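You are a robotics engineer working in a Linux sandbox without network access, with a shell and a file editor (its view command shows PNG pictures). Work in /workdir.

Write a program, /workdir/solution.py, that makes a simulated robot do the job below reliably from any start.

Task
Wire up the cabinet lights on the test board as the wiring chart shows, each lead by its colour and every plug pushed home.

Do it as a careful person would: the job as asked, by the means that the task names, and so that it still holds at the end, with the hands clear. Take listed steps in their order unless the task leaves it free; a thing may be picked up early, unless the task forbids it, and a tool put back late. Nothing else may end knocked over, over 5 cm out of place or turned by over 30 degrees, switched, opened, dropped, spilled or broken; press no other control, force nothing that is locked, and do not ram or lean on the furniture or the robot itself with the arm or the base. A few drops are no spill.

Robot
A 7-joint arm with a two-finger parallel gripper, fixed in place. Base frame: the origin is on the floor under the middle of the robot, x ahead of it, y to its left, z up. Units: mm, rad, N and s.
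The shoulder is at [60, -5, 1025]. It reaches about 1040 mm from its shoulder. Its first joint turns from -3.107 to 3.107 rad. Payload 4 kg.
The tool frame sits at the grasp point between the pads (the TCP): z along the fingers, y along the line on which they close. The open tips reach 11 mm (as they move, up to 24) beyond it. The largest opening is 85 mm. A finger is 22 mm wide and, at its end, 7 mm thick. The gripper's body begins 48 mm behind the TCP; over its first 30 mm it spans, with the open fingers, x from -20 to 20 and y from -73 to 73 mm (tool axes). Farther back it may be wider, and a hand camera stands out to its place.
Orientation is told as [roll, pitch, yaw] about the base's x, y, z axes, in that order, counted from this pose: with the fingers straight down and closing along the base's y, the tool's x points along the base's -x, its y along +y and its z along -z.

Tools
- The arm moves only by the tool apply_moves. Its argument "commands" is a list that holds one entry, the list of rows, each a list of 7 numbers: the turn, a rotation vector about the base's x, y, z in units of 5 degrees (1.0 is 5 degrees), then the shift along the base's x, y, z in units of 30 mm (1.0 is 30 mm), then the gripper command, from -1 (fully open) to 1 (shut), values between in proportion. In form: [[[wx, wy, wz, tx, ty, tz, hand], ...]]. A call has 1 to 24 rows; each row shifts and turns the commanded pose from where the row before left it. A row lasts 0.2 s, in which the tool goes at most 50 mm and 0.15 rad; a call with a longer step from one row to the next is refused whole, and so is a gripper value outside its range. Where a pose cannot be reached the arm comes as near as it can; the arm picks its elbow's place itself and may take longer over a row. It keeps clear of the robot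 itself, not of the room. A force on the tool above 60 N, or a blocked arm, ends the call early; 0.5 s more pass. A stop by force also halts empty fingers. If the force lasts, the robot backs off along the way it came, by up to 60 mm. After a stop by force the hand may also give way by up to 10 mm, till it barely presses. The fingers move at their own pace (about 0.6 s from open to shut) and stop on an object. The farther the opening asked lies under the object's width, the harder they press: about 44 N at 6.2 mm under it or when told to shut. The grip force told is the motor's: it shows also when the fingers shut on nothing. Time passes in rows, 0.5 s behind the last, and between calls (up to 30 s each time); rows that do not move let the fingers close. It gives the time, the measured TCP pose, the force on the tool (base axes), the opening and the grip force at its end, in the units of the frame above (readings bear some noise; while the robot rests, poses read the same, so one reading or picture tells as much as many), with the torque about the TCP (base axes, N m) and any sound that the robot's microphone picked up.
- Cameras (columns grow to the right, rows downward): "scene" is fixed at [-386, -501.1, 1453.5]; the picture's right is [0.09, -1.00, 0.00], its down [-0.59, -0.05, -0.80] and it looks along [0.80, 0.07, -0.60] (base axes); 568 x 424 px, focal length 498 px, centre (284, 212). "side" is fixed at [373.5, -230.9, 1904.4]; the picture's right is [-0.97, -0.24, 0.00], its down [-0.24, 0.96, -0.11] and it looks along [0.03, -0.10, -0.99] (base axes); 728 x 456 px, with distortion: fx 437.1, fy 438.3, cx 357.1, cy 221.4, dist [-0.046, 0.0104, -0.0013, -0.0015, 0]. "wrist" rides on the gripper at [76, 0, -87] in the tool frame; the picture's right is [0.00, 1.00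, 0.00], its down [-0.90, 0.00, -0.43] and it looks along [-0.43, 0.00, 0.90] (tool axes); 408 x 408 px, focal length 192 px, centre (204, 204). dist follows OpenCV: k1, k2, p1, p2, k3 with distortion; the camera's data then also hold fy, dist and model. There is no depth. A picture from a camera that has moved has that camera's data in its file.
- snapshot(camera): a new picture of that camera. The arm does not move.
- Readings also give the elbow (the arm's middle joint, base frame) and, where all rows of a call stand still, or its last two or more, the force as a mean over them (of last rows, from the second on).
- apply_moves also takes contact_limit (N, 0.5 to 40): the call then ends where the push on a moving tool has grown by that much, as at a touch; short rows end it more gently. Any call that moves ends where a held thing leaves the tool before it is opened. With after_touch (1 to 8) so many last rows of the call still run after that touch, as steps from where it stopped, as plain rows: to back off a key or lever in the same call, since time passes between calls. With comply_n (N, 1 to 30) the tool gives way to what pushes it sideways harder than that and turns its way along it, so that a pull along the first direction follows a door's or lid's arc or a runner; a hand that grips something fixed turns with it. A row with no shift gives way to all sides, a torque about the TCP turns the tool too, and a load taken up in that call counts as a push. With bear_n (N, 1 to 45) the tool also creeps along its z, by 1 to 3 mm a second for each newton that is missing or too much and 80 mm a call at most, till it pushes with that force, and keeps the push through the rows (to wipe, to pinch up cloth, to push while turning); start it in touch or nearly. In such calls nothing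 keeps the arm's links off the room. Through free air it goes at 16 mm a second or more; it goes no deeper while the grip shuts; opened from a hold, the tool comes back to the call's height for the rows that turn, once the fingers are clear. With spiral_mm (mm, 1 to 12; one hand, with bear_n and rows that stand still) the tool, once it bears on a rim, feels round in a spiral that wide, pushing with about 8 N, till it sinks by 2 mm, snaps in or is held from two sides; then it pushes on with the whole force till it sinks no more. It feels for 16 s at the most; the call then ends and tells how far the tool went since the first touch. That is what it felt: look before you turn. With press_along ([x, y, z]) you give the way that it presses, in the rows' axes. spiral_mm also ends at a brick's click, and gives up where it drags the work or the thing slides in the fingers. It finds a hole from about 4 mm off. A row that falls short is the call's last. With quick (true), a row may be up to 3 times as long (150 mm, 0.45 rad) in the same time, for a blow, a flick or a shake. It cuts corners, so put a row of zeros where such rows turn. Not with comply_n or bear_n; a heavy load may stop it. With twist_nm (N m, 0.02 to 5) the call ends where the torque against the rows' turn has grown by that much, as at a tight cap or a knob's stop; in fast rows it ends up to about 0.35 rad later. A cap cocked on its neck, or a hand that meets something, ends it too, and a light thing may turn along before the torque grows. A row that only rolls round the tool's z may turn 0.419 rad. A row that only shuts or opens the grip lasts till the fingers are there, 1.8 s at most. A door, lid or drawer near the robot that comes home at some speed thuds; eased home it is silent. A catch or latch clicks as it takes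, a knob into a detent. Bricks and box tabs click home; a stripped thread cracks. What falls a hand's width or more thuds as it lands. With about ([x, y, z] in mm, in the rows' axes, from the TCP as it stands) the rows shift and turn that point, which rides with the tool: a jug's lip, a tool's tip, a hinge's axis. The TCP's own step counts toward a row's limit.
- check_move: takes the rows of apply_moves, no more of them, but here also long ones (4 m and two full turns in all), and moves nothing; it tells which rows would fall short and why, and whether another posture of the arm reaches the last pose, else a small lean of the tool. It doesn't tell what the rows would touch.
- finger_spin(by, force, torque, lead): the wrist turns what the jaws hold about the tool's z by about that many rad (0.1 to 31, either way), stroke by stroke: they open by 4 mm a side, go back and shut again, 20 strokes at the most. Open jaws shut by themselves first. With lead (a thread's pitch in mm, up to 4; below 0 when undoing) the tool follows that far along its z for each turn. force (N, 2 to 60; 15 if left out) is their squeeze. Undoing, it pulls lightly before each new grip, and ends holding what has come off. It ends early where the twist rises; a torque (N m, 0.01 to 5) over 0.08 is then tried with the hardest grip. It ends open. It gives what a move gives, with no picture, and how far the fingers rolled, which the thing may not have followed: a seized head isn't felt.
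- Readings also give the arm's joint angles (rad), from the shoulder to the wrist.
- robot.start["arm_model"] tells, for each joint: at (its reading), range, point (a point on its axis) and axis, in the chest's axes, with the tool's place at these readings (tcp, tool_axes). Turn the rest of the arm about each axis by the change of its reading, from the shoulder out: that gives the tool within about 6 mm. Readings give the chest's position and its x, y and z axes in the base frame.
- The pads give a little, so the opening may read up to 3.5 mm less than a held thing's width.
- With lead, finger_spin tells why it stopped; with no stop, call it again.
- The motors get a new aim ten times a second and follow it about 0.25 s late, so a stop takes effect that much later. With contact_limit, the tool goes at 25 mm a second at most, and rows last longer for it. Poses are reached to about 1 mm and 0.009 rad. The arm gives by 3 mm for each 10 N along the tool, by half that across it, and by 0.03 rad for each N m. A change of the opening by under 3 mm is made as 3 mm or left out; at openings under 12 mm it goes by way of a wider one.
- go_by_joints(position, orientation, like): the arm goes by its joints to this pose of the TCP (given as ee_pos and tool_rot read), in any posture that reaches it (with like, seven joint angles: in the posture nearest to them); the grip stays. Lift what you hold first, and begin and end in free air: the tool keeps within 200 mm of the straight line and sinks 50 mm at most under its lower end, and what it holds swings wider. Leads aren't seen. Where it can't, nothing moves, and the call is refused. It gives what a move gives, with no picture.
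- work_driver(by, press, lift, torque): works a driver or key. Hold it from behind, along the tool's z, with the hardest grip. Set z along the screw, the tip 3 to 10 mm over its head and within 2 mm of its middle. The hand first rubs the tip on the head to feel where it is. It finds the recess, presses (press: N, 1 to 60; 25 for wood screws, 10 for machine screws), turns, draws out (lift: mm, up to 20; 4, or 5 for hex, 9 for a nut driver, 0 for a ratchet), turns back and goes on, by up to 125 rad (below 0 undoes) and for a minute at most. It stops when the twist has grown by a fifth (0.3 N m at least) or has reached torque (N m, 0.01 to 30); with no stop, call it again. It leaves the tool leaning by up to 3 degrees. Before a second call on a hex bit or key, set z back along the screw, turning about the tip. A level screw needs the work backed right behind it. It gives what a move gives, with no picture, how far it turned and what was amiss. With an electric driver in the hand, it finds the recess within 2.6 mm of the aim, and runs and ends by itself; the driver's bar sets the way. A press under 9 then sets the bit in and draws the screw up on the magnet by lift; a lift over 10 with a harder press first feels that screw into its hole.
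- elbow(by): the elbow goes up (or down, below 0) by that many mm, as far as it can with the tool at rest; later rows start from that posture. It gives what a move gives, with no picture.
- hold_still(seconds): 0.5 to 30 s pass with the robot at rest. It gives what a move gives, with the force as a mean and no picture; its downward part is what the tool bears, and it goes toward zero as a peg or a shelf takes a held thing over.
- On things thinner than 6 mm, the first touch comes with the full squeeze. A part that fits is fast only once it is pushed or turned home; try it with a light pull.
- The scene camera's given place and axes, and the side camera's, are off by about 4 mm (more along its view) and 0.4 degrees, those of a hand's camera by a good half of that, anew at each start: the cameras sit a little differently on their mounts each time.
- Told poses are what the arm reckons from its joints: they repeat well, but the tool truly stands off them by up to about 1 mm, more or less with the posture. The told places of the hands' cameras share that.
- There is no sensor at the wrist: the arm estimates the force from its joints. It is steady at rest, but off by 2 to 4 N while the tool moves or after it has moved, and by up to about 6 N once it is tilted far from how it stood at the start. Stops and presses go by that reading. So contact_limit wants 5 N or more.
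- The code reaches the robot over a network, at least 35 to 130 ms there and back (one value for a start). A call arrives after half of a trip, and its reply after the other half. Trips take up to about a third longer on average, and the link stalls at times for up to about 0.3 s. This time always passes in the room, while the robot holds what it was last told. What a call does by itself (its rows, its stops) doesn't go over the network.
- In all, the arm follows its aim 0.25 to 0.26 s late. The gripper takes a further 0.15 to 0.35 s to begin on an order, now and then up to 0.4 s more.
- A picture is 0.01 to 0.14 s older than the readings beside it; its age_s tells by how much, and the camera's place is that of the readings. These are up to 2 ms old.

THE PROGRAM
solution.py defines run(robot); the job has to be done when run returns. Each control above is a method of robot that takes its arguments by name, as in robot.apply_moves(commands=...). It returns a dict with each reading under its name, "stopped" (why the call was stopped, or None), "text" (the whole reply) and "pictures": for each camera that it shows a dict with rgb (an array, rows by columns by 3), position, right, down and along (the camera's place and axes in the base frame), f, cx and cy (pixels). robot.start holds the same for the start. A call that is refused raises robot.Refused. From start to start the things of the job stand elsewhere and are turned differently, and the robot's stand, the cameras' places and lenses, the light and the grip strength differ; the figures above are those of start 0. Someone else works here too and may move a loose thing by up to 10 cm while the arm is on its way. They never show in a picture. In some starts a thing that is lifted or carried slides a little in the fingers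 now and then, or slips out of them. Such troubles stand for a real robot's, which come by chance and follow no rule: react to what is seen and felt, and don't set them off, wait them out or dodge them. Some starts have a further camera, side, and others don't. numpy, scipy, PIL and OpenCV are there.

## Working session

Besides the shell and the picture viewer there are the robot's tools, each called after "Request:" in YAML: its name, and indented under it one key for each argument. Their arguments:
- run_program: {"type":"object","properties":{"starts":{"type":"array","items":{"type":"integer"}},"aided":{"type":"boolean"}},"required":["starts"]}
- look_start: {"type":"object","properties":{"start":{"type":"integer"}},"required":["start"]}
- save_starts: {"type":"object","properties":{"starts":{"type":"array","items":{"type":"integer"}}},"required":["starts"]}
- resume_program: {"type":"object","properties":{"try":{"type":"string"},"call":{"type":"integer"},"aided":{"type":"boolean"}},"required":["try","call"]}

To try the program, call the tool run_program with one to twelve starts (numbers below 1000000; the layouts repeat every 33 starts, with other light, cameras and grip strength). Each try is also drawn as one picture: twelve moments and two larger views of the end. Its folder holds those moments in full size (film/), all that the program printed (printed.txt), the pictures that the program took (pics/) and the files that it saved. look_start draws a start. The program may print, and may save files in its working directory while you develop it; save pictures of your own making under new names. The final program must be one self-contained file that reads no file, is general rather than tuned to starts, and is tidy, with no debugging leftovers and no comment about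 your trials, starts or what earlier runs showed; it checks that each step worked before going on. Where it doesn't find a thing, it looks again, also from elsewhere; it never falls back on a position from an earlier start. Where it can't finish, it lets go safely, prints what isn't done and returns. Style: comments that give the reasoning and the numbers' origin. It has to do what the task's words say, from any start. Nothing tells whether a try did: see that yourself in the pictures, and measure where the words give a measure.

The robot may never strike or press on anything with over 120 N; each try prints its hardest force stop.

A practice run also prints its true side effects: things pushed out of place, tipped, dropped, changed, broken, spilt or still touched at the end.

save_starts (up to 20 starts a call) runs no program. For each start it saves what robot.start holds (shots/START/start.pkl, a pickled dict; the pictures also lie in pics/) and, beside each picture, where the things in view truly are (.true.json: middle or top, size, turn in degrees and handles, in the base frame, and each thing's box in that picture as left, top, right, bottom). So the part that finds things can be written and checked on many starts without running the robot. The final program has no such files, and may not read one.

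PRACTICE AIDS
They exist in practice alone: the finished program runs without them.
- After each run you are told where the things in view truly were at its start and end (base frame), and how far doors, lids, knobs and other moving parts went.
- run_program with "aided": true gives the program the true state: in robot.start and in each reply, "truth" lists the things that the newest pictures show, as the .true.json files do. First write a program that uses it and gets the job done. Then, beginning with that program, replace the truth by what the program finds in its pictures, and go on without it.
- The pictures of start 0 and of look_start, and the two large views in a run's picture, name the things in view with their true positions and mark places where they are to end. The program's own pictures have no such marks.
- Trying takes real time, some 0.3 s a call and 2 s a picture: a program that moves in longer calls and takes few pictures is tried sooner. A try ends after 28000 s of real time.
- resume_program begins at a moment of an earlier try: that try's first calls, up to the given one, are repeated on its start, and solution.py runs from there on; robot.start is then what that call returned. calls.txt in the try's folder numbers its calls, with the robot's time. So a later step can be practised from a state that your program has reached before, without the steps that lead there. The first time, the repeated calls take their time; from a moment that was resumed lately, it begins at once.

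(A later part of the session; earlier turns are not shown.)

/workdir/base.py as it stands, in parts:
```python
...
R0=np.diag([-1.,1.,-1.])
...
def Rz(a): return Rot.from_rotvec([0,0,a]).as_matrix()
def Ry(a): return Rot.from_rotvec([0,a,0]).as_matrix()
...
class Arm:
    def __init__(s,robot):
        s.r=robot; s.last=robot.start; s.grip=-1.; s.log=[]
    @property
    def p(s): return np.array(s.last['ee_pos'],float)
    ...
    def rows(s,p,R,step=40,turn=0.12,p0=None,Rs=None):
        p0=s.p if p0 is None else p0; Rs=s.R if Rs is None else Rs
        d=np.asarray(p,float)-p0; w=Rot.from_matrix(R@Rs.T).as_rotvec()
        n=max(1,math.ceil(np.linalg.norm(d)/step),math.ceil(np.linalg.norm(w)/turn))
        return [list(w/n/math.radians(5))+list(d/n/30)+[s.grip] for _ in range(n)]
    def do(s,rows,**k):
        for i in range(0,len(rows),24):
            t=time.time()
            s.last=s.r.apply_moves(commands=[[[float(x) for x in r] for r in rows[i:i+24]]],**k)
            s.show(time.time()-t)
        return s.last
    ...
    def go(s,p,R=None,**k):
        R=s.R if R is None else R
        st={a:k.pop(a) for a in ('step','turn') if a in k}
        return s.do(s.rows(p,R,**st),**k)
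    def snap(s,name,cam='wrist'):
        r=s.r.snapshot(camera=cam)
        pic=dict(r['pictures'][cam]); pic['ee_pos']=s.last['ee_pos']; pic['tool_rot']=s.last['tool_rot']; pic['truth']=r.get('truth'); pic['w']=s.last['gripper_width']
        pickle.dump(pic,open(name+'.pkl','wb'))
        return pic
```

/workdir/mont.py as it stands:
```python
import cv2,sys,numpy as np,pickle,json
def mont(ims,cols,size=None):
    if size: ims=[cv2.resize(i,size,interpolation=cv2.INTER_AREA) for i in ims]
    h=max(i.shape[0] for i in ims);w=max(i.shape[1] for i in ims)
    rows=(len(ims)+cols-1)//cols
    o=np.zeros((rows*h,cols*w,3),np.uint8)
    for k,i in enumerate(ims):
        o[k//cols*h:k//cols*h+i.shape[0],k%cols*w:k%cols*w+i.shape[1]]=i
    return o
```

View /workdir/v/a.png

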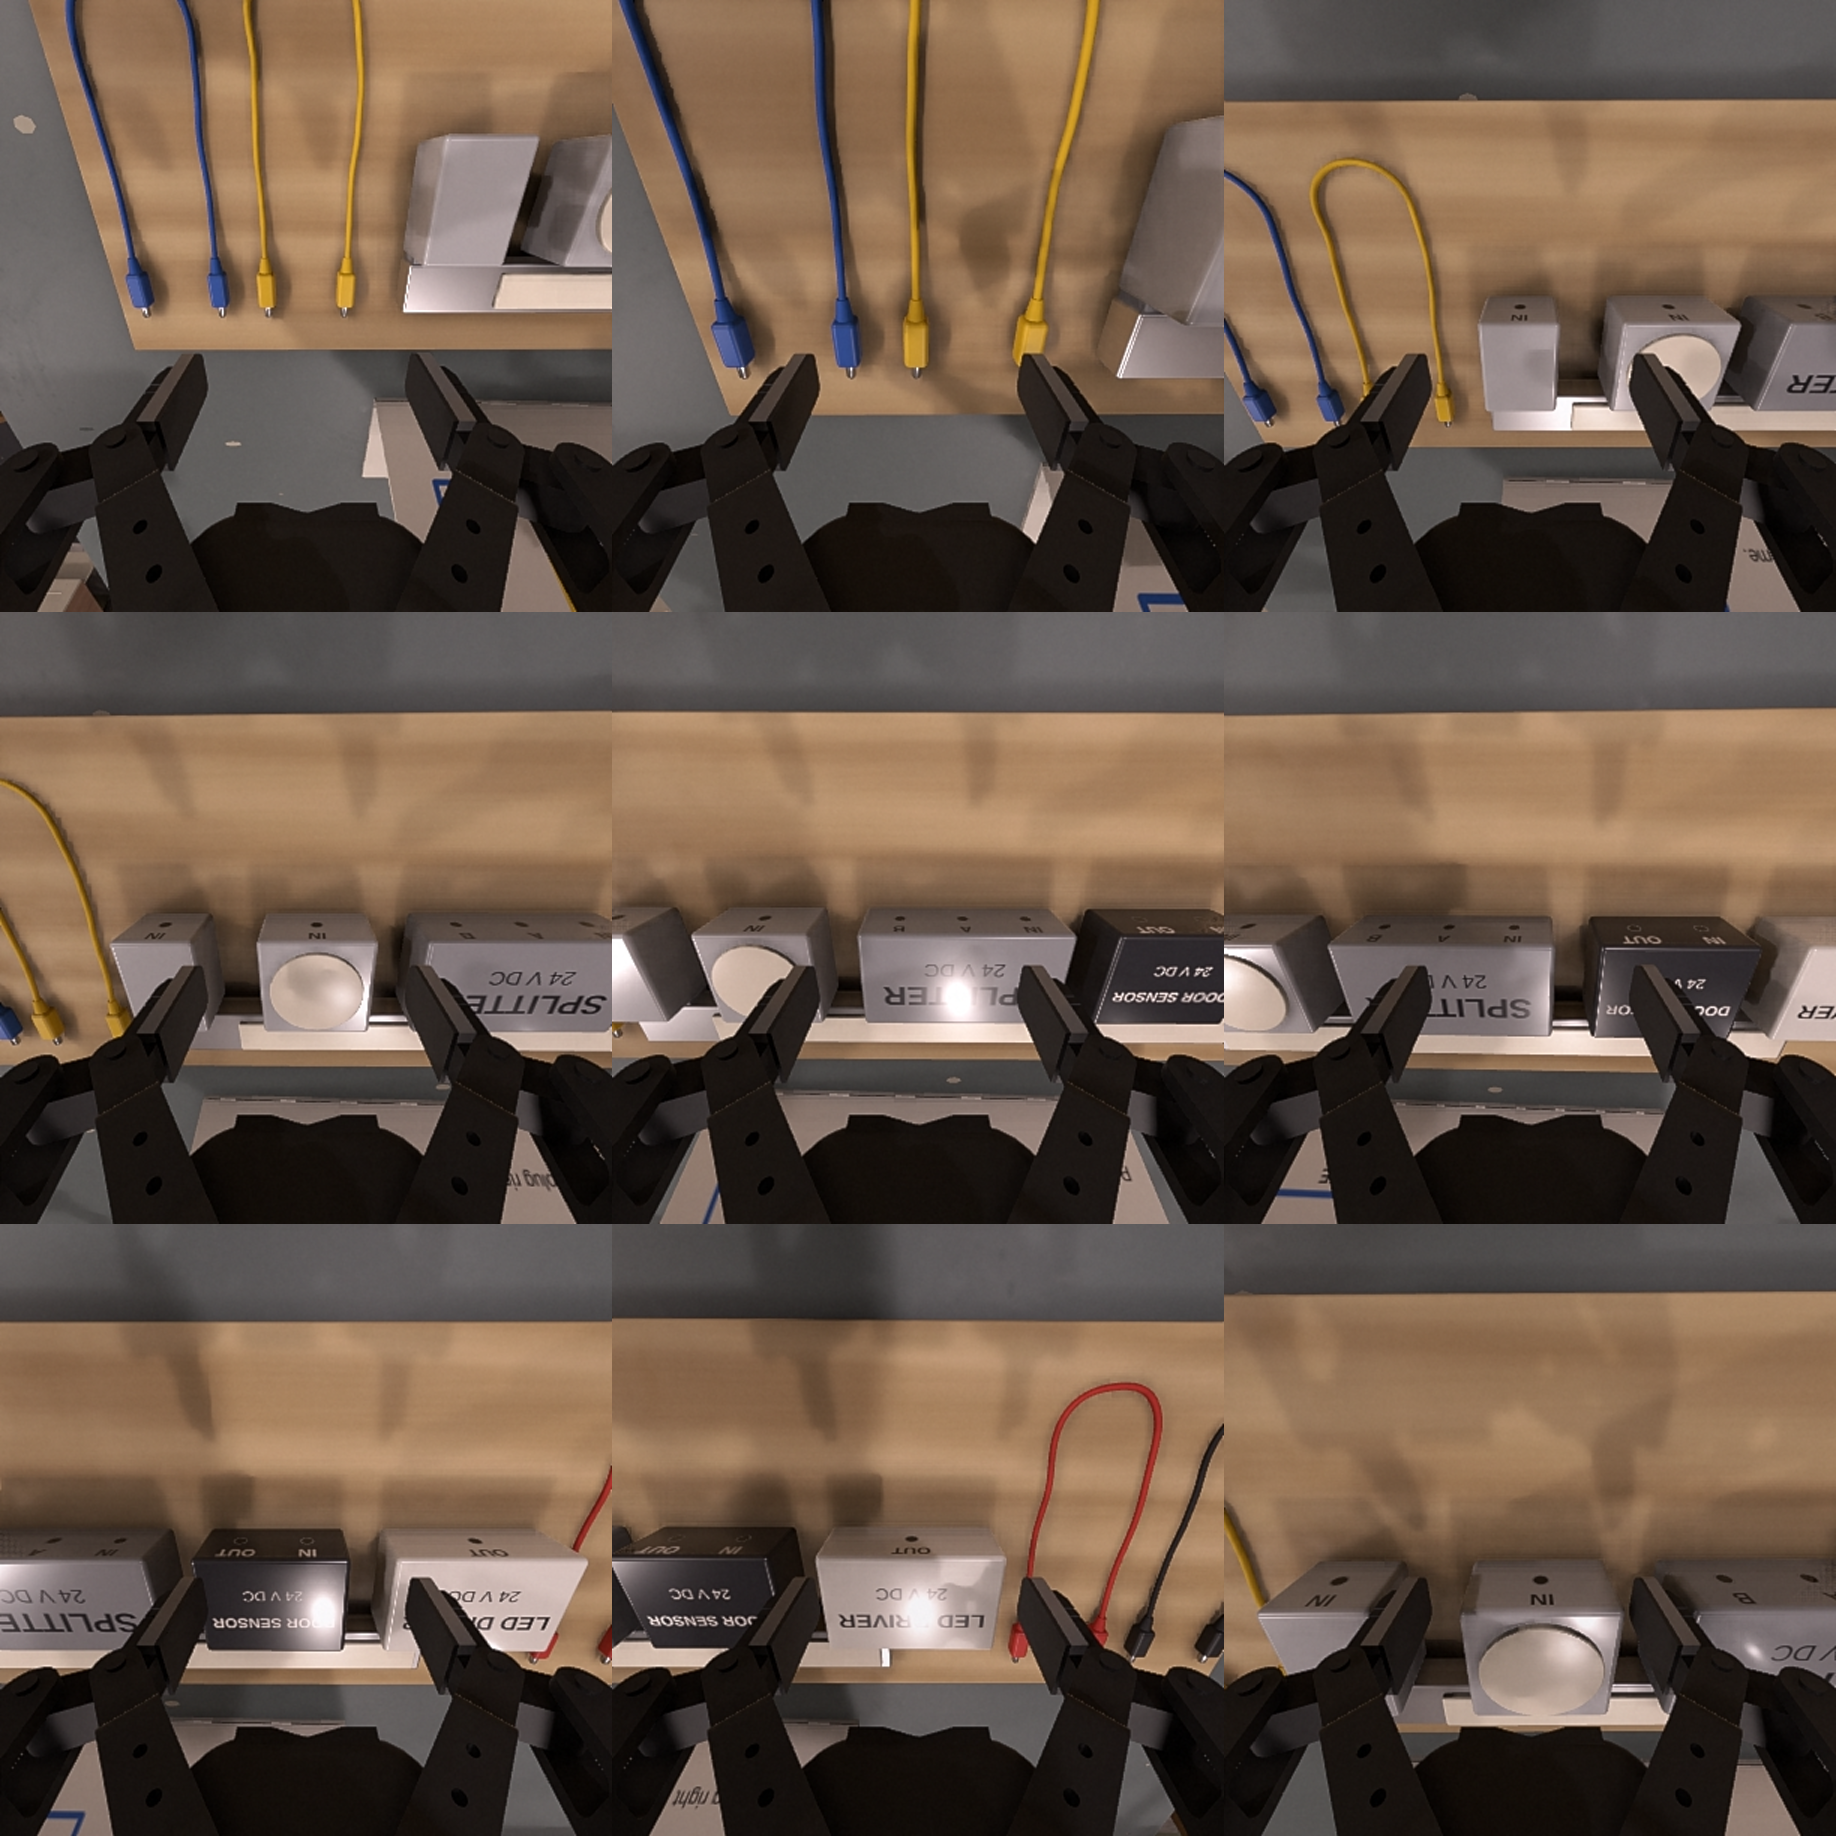

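```bash
cd /workdir; python3 - <<'E'
s=open('base.py').read()
s=s.replace("s.log=[]","s.log=[]; s.cp=s.p; s.cR=s.R")
s=s.replace("p0=s.p if p0 is None else p0; Rs=s.R if Rs is None else Rs","p0=s.cp if p0 is None else p0; Rs=s.cR if Rs is None else Rs")
s=s.replace("        R=s.R if R is None else R\n","        R=s.cR if R is None else R\n")
s=s.replace("        return s.do(s.rows(p,R,**st),**k)","""        s.do(s.rows(p,R,**st),**k)
        s.cp=np.array(p,float); s.cR=R
        if s.last['stopped'] or 'bear_n' in k or 'comply_n' in k: s.cp=s.p; s.cR=s.R
        return s.last
    def hand(s,w,n=4):
        s.grip=float(np.clip(1-2*w/85.,-1,1)); return s.do([[0]*6+[s.grip]]*n)""")
open('base.py','w').write(s)
E
cat > ex.py <<'E'
def run(robot):
    A=Arm(robot)
    C=np.array([535.,5,761]); yaw=math.radians(-90)
    u=np.array([math.cos(yaw),math.sin(yaw),0]); v=np.array([-u[1],u[0],0]); z=np.array([0,0,1.])
    B=lambda a,b,c: C+a*u+b*v+c*z
    R=Rz(yaw+math.pi/2)@R0
    k=0
    def S():
        nonlocal k
        A.hand(85,2); A.snap('v%02d'%k); k+=1
    A.go(B(400,0,200),R); S()
    A.go(B(380,0,100),R); S()
    A.go(B(353,72,30),R); S()
    A.go(B(325,120,40),R); S()
    A.go(B(325,120,100),R)
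    A.go(B(220,-40,120),R); S()
    for i,x in enumerate([230,150,70,0,-70,-140,-220]):
        A.go(B(x,-60,40),R); S()
    A.go(B(-220,-60,120),R); S()
    A.go(B(-100,0,200),R); S()
    A.go(B(100,0,200),R); S()
    A.go(B(100,-60,80),Ry(-0.4)@R); S()
    for x in (200,100,0,-100,-200):
        A.go(B(x,-45,45),Ry(-0.4)@R); S()
    A.go(B(0,-60,100),Rz(0.5)@R); S()
    A.go(B(150,-60,100),Rz(0.7)@R); S()
    A.go(B(150,40,120),Rz(1.57)@R); S()
    A.go(B(0,40,120),Rz(1.57)@R); S()
    A.go(B(-150,40,120),Rz(1.57)@R); S()
    A.go(B(-380,40,120),Rz(1.57)@R); S()
    A.go(B(-353,72,35),Rz(1.57)@R); S()
E
cat base.py ex.py > solution.py
```

```text
(no output)
```

Request:
run_program:
  starts: [13]
  aided: true

```text
start 13: the program ran to its end; ended at 77 s after 85 calls; force stops 0; side effects: none; picture: runs/005_start13/film.png
truly, at the start (base frame, mm): black lead middle [504.0, 419.0, 763.0]; black plug middle [606.0, 448.0, 767.0], turned -90.0 degrees; black plug middle [606.0, 392.0, 767.0], turned -90.0 degrees; red lead middle [504.0, 329.0, 763.0]; red plug middle [606.0, 358.0, 767.0], turned -90.0 degrees; red plug middle [606.0, 302.0, 767.0], turned -90.0 degrees; blue lead middle [505.0, -411.0, 763.0]; blue plug middle [607.0, -382.0, 767.0], turned -90.0 degrees; blue plug middle [607.0, -438.0, 767.0], turned -90.0 degrees; yellow lead middle [505.0, -321.0, 763.0]; yellow plug middle [607.0, -292.0, 767.0], turned -90.0 degrees; yellow plug middle [607.0, -348.0, 767.0], turned -90.0 degrees; light test board middle [535.0, 5.0, 772.0], turned -90.0 degrees; wiring chart middle [796.0, -45.0, 877.0], turned -92.0 degrees
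truly, at the end (base frame, mm): black lead middle [504.0, 419.0, 763.0]; black plug middle [606.0, 448.0, 767.0], turned -90.0 degrees; black plug middle [606.0, 392.0, 767.0], turned -90.0 degrees; red lead middle [504.0, 329.0, 763.0]; red plug middle [606.0, 358.0, 767.0], turned -90.0 degrees; red plug middle [606.0, 302.0, 767.0], turned -90.0 degrees; blue lead middle [505.0, -411.0, 763.0]; blue plug middle [607.0, -382.0, 767.0], turned -90.0 degrees; blue plug middle [607.0, -438.0, 767.0], turned -90.0 degrees; yellow lead middle [505.0, -321.0, 763.0]; yellow plug middle [607.0, -292.0, 767.0], turned -90.0 degrees; yellow plug middle [607.0, -348.0, 767.0], turned -90.0 degrees; light test board middle [535.0, 5.0, 772.0], turned -90.0 degrees; wiring chart middle [796.0, -45.0, 877.0], turned -92.0 degrees
truly, parts that move: laser bracket slides from 0 (shut) to 160 (open) mm: -0 at the start, -0 to -0 on the way, -0 at the end
 0.141, -1.728] stop None [] 2.9s
t 55.1 p [490.7, 203.8, 806.7] [0.0, -0.402, 0.001] F [0.6, 1.0, -1.3] w 85.2 0.0 q [0.522, 0.593, -0.079, 2.101, -1.948, -0.279, -1.714] stop None [] 3.0s
t 56.9 p [489.9, 204.6, 806.3] [0.0, -0.402, 0.001] F [0.7, 1.2, -0.7] w 85.2 0.1 q [0.525, 0.593, -0.077, 2.101, -1.946, -0.279, -1.717] stop None [] 2.0s
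t 59.2 p [474.7, 5.8, 862.1] [0.005, -0.002, 0.503] F [0.9, 0.7, -0.7] w 85.2 0.1 q [-0.705, 0.834, -1.185, 1.861, -2.264, -1.091, -0.326] stop None [] 2.8s
t 60.2 p [474.7, 5.6, 862.1] [0.004, 0.002, 0.501] F [1.1, 0.2, -0.4] w 85.2 0.1 q [-0.7, 0.834, -1.182, 1.859, -2.264, -1.094, -0.33] stop None [] 1.3s
t 61.9 p [474.4, -145.5, 861.2] [0.002, 0.0, 0.698] F [1.3, 0.3, -0.2] w 85.2 0.0 q [-1.04, 0.923, -1.246, 1.78, -2.19, -1.187, 0.194] stop None [] 1.9s
t 63.0 p [474.5, -145.0, 861.3] [-0.002, 0.002, 0.698] F [1.5, 0.4, -0.2] w 85.2 0.1 q [-1.037, 0.92, -1.243, 1.782, -2.19, -1.187, 0.188] stop None [] 1.9s
t 65.4 p [575.0, -143.6, 881.0] [0.002, -0.002, 1.573] F [0.0, 1.1, -1.4] w 85.2 0.2 q [-0.853, 1.098, -1.347, 1.401, -2.08, -1.454, 1.108] stop None [] 3.1s
t 66.5 p [574.9, -144.1, 881.2] [0.0, 0.0, 1.571] F [-0.3, 1.1, -1.1] w 85.2 0.0 q [-0.853, 1.096, -1.347, 1.403, -2.079, -1.45, 1.105] stop None [] 1.3s
t 68.0 p [574.8, 6.0, 881.3] [-0.002, 0.004, 1.569] F [0.1, 0.9, -1.1] w 85.2 0.1 q [-0.597, 1.058, -1.332, 1.484, -2.107, -1.408, 0.792] stop None [] 1.8s
t 69.0 p [574.5, 5.5, 881.1] [0.0, 0.0, 1.571] F [0.3, 0.5, -0.9] w 85.2 0.1 q [-0.602, 1.059, -1.333, 1.484, -2.108, -1.408, 0.794] stop None [] 2.1s
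t 70.6 p [574.6, 155.3, 881.4] [0.0, 0.004, 1.569] F [1.0, 0.3, -1.3] w 85.2 0.0 q [-0.271, 1.059, -1.278, 1.389, -2.131, -1.414, 0.572] stop None [] 1.8s
t 71.6 p [574.5, 155.1, 881.6] [0.0, 0.0, 1.571] F [1.1, 0.9, -1.0] w 85.2 0.1 q [-0.274, 1.059, -1.281, 1.393, -2.131, -1.41, 0.572] stop None [] 1.3s
t 73.6 p [575.1, 384.9, 881.2] [0.002, 0.005, 1.569] F [1.0, -0.8, 0.1] w 85.2 0.1 q [0.305, 1.175, -1.173, 0.866, -2.122, -1.552, 0.485] stop None [] 2.5s
t 74.6 p [574.7, 385.2, 881.8] [0.0, 0.0, 1.571] F [0.5, -0.3, 0.2] w 85.2 0.0 q [0.3, 1.173, -1.175, 0.874, -2.124, -1.546, 0.482] stop None [] 1.8s
t 76.0 p [607.3, 358.4, 796.6] [0.002, 0.0, 1.571] F [0.6, 0.6, 0.6] w 85.2 0.0 q [0.243, 1.29, -1.131, 0.902, -2.07, -1.422, 0.527] stop None [] 1.8s
t 77.0 p [607.4, 358.4, 797.1] [0.0, 0.0, 1.571] F [0.7, 0.7, 0.3] w 85.2 0.1 q [0.241, 1.288, -1.131, 0.906, -2.068, -1.421, 0.525] stop None [] 1.4s
```

```bash
cd /workdir; cat runs/005_start13/printed.txt | cut -c1-200 | awk 'NR%2==1'; python3 -c "
from mont import *
import glob
ims=[]
for n in range(28):
    try: p=pickle.load(open('runs/005_start13/v%02d.pkl'%n,'rb'))
    except: continue
    im=p['rgb'][...,::-1].copy(); cv2.putText(im,str(n),(5,25),0,0.9,(0,255,255),2); ims.append(im)
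cv2.imwrite('v/a.png',mont(ims[:16],4));cv2.imwrite('v/b.png',mont(ims[16:],4))"
```

```text
t 1.6 p [535.5, -395.0, 961.3] [0.004, 0.002, 0.002] F [0.0, 1.2, 0.5] w 85.2 0.0 q [-0.473, 0.852, 0.579, 0.901, -0.426, 1.491, -2.222] stop None [] 1.8s
t 4.0 p [535.1, -374.7, 861.7] [0.0, 0.0, 0.0] F [-0.4, 1.2, -0.7] w 85.2 0.1 q [-0.412, 0.897, 0.559, 1.152, -0.459, 1.21, -2.185] stop None [] 1.5s
t 6.4 p [607.0, -347.5, 791.5] [-0.002, 0.002, 0.0] F [-0.2, 1.2, -0.1] w 85.2 0.1 q [-0.356, 1.08, 0.538, 0.983, -0.504, 1.192, -2.311] stop None [] 1.5s
t 8.6 p [654.9, -319.7, 800.9] [-0.001, 0.003, 0.0] F [-0.5, 0.2, -0.6] w 85.2 0.1 q [-0.318, 1.141, 0.545, 0.798, -0.506, 1.302, -2.431] stop None [] 1.3s
t 10.8 p [654.8, -319.9, 861.6] [-0.002, 0.0, 0.0] F [-0.2, 0.1, -1.3] w 85.2 0.1 q [-0.33, 1.082, 0.555, 0.724, -0.489, 1.424, -2.452] stop None [] 1.2s
t 13.6 p [495.5, -214.7, 881.2] [0.0, 0.0, 0.0] F [0.4, -0.2, -0.7] w 85.2 0.0 q [-0.079, 0.634, 0.607, 1.635, -0.412, 1.004, -2.323] stop None [] 1.3s
t 16.0 p [474.4, -224.8, 801.3] [0.0, 0.0, 0.0] F [0.4, 0.0, 0.5] w 85.2 0.1 q [-0.152, 0.735, 0.539, 1.763, -0.508, 0.787, -2.197] stop None [] 1.3s
t 18.3 p [474.6, -144.6, 801.5] [0.0, 0.0, 0.0] F [0.2, -0.5, 0.3] w 85.2 0.1 q [0.017, 0.682, 0.529, 1.876, -0.504, 0.719, -2.34] stop None [] 1.3s
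t 20.5 p [474.5, -64.6, 801.4] [0.0, 0.0, 0.001] F [1.1, 0.6, 0.3] w 85.2 0.1 q [0.218, 0.656, 0.545, 1.944, -0.524, 0.684, -2.492] stop None [] 1.3s
t 22.7 p [474.6, 5.0, 801.7] [0.0, 0.0, 0.0] F [1.1, -0.1, 0.4] w 85.2 0.1 q [0.396, 0.651, 0.562, 1.96, -0.538, 0.681, -2.641] stop None [] 2.1s
t 25.0 p [474.9, 75.0, 801.3] [0.0, 0.0, 0.0] F [0.9, 0.1, 0.1] w 85.2 0.1 q [0.559, 0.661, 0.557, 1.937, -0.534, 0.693, -2.817] stop None [] 1.3s
t 27.2 p [474.5, 145.2, 801.5] [0.0, 0.0, 0.0] F [0.2, 0.5, -0.2] w 85.2 0.1 q [0.803, 0.728, 0.71, 1.88, -0.66, 0.784, -2.873] stop None [] 1.2s
t 30.9 p [474.4, 225.6, 801.2] [0.0, 0.0, 0.0] F [0.8, 0.3, -0.2] w 85.2 0.1 q [1.042, 0.846, 0.895, 1.768, -0.808, 0.941, -2.941] stop None [] 2.1s
t 33.1 p [474.3, 225.3, 881.3] [0.0, 0.0, 0.0] F [0.9, 0.5, 0.3] w 85.2 0.1 q [1.154, 0.785, 1.121, 1.696, -0.764, 1.166, -2.962] stop None [] 1.0s
t 35.7 p [535.2, 105.1, 961.8] [0.0, 0.0, 0.0] F [0.7, -0.1, 0.2] w 85.2 0.0 q [0.866, 0.698, 1.152, 1.517, -0.644, 1.349, -2.8] stop None [] 1.3s
t 38.5 p [534.9, -94.6, 961.7] [0.0, 0.0, 0.0] F [0.0, 0.6, 0.7] w 85.2 0.1 q [0.445, 0.677, 1.124, 1.525, -0.621, 1.332, -2.4] stop None [] 1.3s
t 41.6 p [474.8, -94.3, 841.7] [-0.002, -0.403, 0.005] F [1.3, 1.3, 0.0] w 85.2 0.0 q [0.298, 0.517, 0.826, 2.292, -1.457, 0.522, -1.422] stop None [] 1.4s
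t 44.1 p [489.2, -194.6, 806.2] [-0.002, -0.403, 0.005] F [1.3, 1.4, -0.2] w 85.2 0.0 q [-0.01, 0.702, 0.796, 2.145, -1.508, 0.696, -1.208] stop None [] 1.2s
t 46.5 p [489.6, -94.7, 805.9] [-0.002, -0.403, 0.005] F [0.9, 0.6, -0.1] w 85.2 0.1 q [0.246, 0.637, 0.759, 2.278, -1.672, 0.548, -1.246] stop None [] 1.2s
t 48.9 p [489.6, 5.6, 806.2] [-0.002, -0.403, 0.005] F [0.9, 0.4, -0.3] w 85.2 0.0 q [0.511, 0.595, 0.677, 2.32, -1.817, 0.37, -1.382] stop None [] 1.1s
t 52.8 p [489.4, 105.3, 806.6] [0.0, -0.402, 0.001] F [0.9, 0.4, 0.2] w 85.2 0.0 q [0.691, 0.572, 0.494, 2.26, -1.754, 0.141, -1.728] stop None [] 2.9s
t 56.9 p [489.9, 204.6, 806.3] [0.0, -0.402, 0.001] F [0.7, 1.2, -0.7] w 85.2 0.1 q [0.525, 0.593, -0.077, 2.101, -1.946, -0.279, -1.717] stop None [] 2.0s
t 60.2 p [474.7, 5.6, 862.1] [0.004, 0.002, 0.501] F [1.1, 0.2, -0.4] w 85.2 0.1 q [-0.7, 0.834, -1.182, 1.859, -2.264, -1.094, -0.33] stop None [] 1.3s
t 63.0 p [474.5, -145.0, 861.3] [-0.002, 0.002, 0.698] F [1.5, 0.4, -0.2] w 85.2 0.1 q [-1.037, 0.92, -1.243, 1.782, -2.19, -1.187, 0.188] stop None [] 1.9s
t 66.5 p [574.9, -144.1, 881.2] [0.0, 0.0, 1.571] F [-0.3, 1.1, -1.1] w 85.2 0.0 q [-0.853, 1.096, -1.347, 1.403, -2.079, -1.45, 1.105] stop None [] 1.3s
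t 69.0 p [574.5, 5.5, 881.1] [0.0, 0.0, 1.571] F [0.3, 0.5, -0.9] w 85.2 0.1 q [-0.602, 1.059, -1.333, 1.484, -2.108, -1.408, 0.794] stop None [] 2.1s
t 71.6 p [574.5, 155.1, 881.6] [0.0, 0.0, 1.571] F [1.1, 0.9, -1.0] w 85.2 0.1 q [-0.274, 1.059, -1.281, 1.393, -2.131, -1.41, 0.572] stop None [] 1.3s
t 74.6 p [574.7, 385.2, 881.8] [0.0, 0.0, 1.571] F [0.5, -0.3, 0.2] w 85.2 0.0 q [0.3, 1.173, -1.175, 0.874, -2.124, -1.546, 0.482] stop None [] 1.8s
t 77.0 p [607.4, 358.4, 797.1] [0.0, 0.0, 1.571] F [0.7, 0.7, 0.3] w 85.2 0.1 q [0.241, 1.288, -1.131, 0.906, -2.068, -1.421, 0.525] stop None [] 1.4s
```

View /workdir/v/a.png

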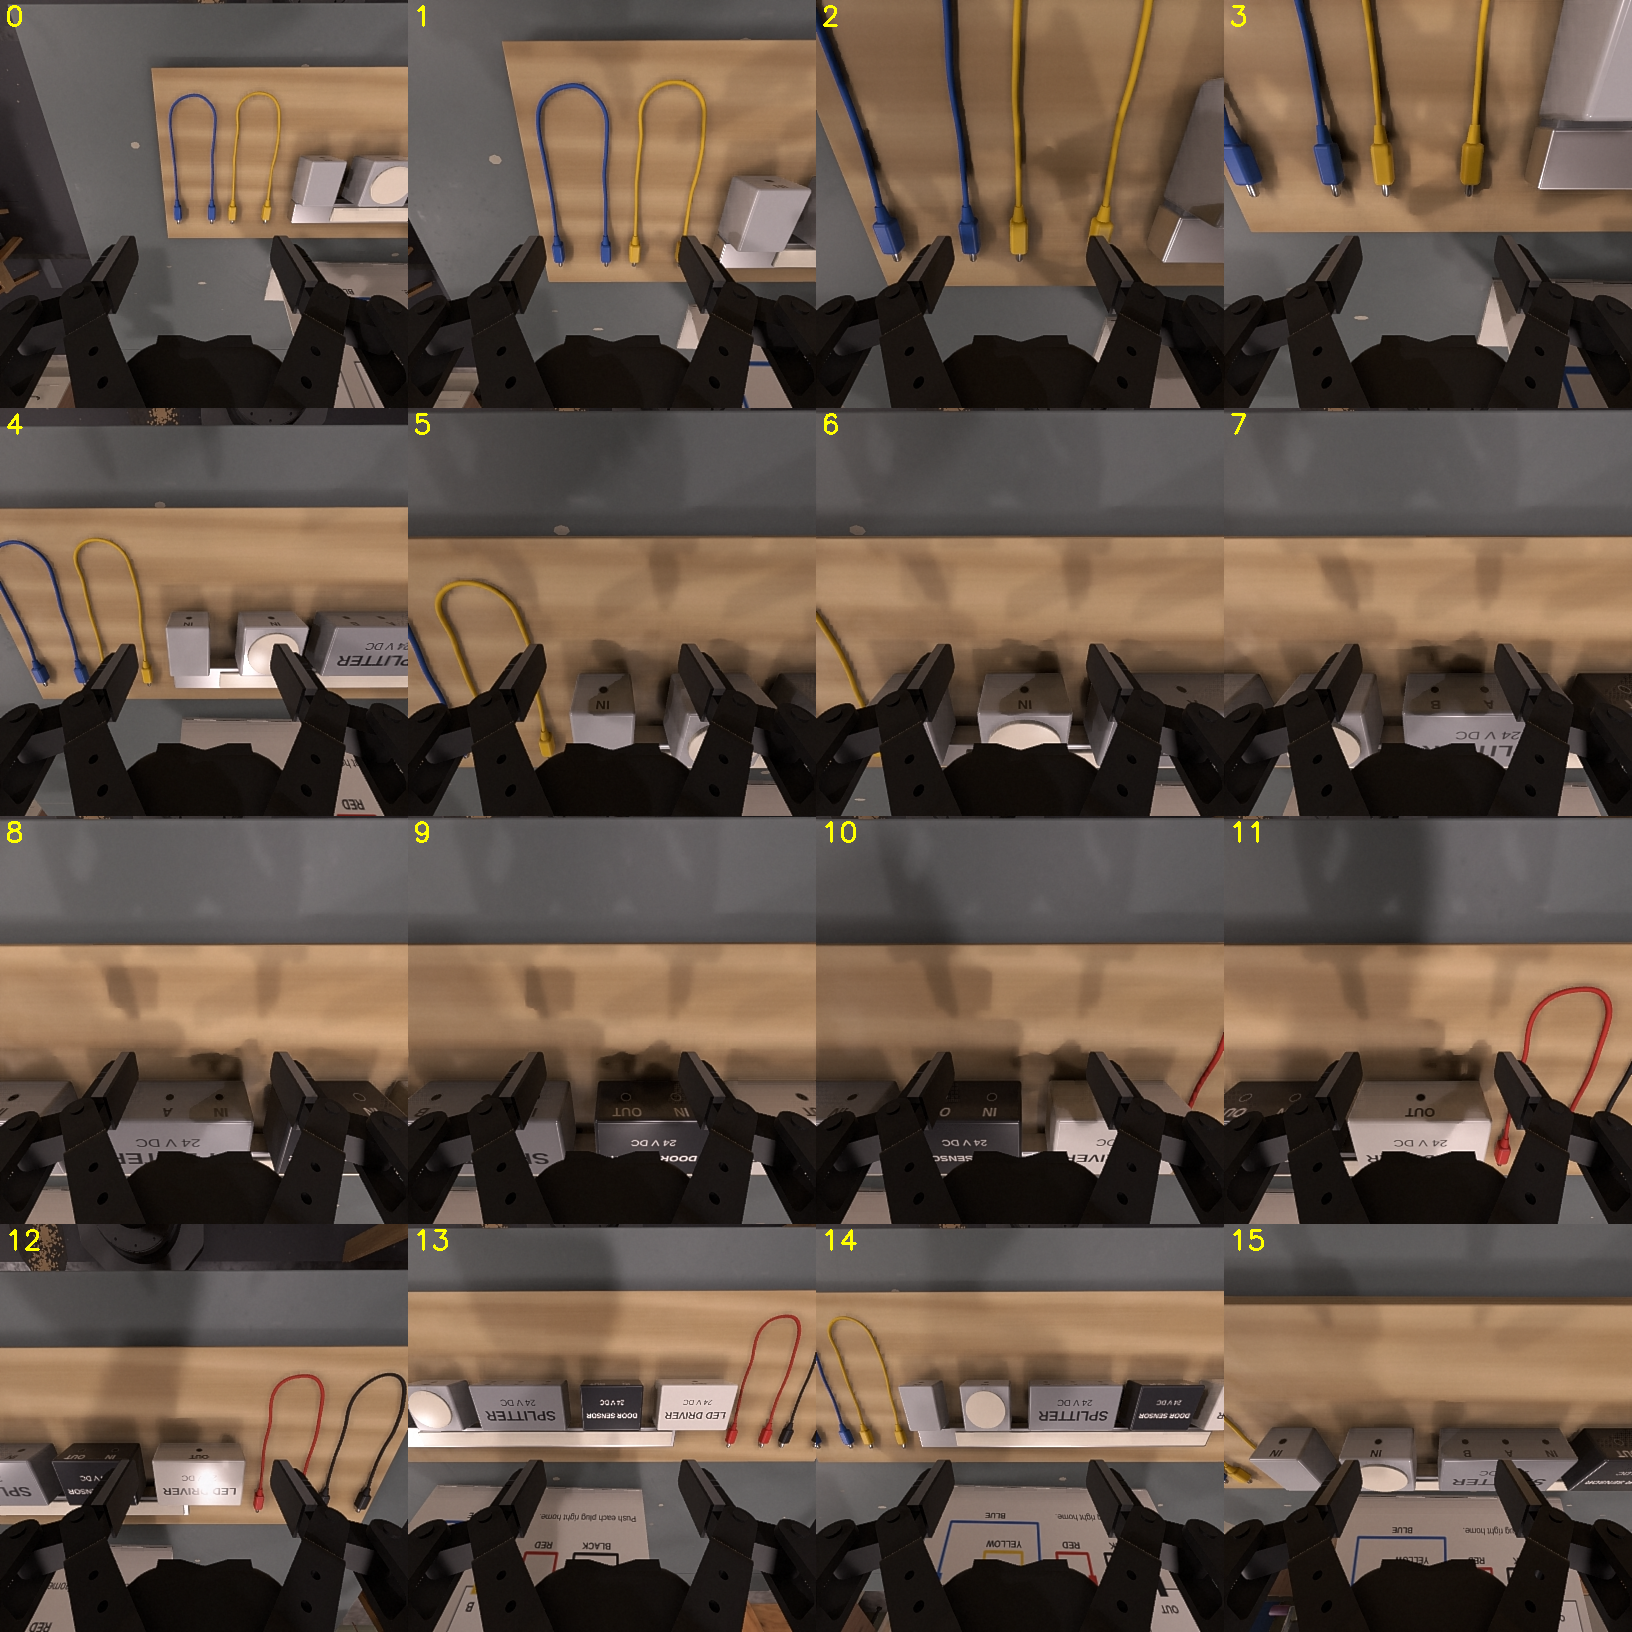

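View /workdir/v/b.png

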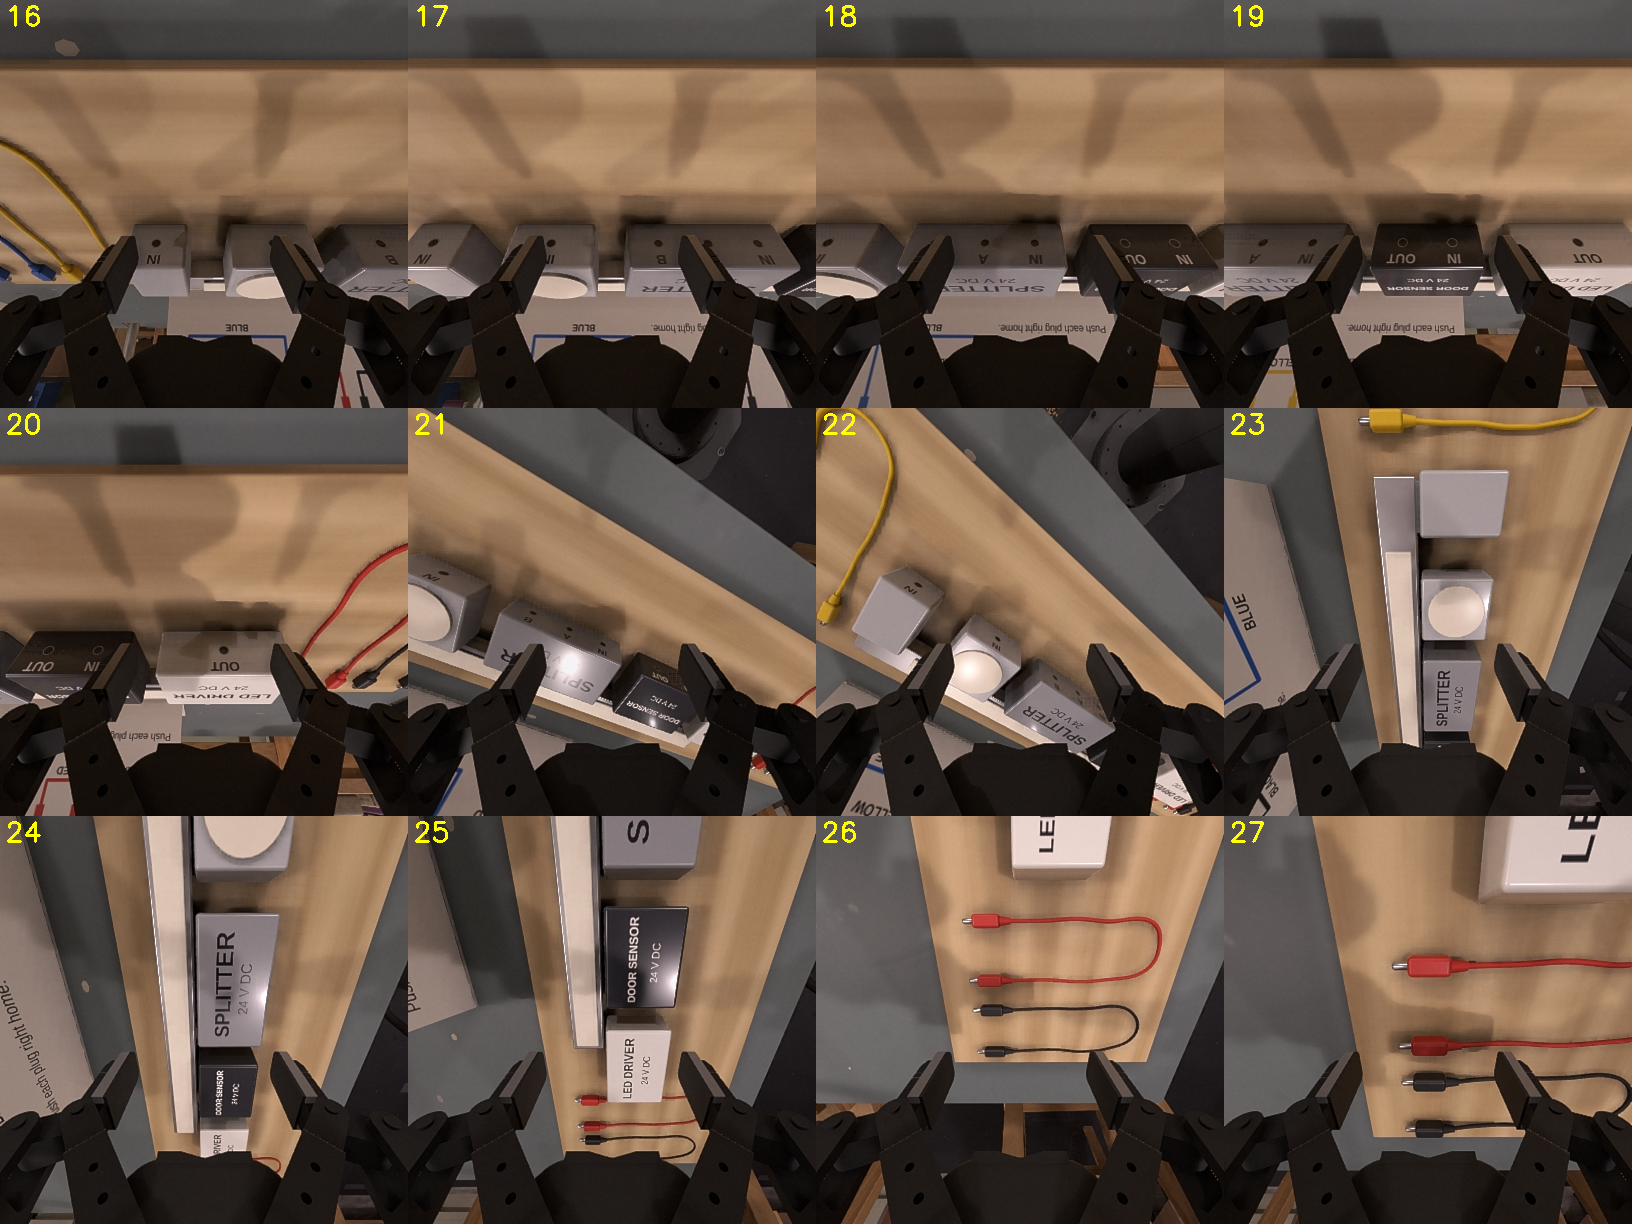

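```bash
cd /workdir; cat > geo.py <<'E'
from base import *
from mont import mont
from scipy.optimize import least_squares
from scipy.ndimage import map_coordinates
V=[pickle.load(open('runs/005_start13/v%02d.pkl'%n,'rb')) for n in range(28)]
def cam(p,e):
    M=np.array([p['right'],p['down'],p['along']]).T
    return p['position']+M@e[:3], M@Rot.from_rotvec(e[3:6]).as_matrix()
def proj(p,X,e):
    c,M=cam(p,e); q=(np.atleast_2d(X)-c)@M
    return q[:,:2]/q[:,2:]*p['f']+[p['cx']-.5,p['cy']-.5]
C=np.array([535.,5,761]); 
def B(a,b,c,C=C,yaw=-math.pi/2):
    u=np.array([math.cos(yaw),math.sin(yaw),0]); v=np.array([-u[1],u[0],0])
    return C+np.multiply.outer(a,u)+np.multiply.outer(b,v)+np.multiply.outer(c,[0,0,1.])
E
python3 - <<'E'
from geo import *
# ortho views
def ortho(p,U,Vv,Z,e=np.zeros(6)):
    X=B(U.ravel(),Vv.ravel(),Z.ravel()); px=proj(p,X,e).reshape(U.shape+(2,)).astype(np.float32)
    return cv2.remap(p['rgb'][...,::-1],px[...,0],px[...,1],cv2.INTER_CUBIC)
us=np.arange(-290,290,1/3); zs=np.arange(50,-5,-1/3)
U,Z=np.meshgrid(us,zs)
ims=[ortho(V[i],U,np.full_like(U,-15),Z) for i in (5,7,9,11,16,17,18,19,20)]
o=np.vstack(ims)
for x in range(-280,290,20): 
    cv2.line(o,(int((x+290)*3),0),(int((x+290)*3),8),(0,255,0)); cv2.putText(o,str(x),(int((x+290)*3)-12,20),0,0.35,(0,255,0))
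cv2.imwrite('v/a.png',o)
E
```

```text
(no output)
```

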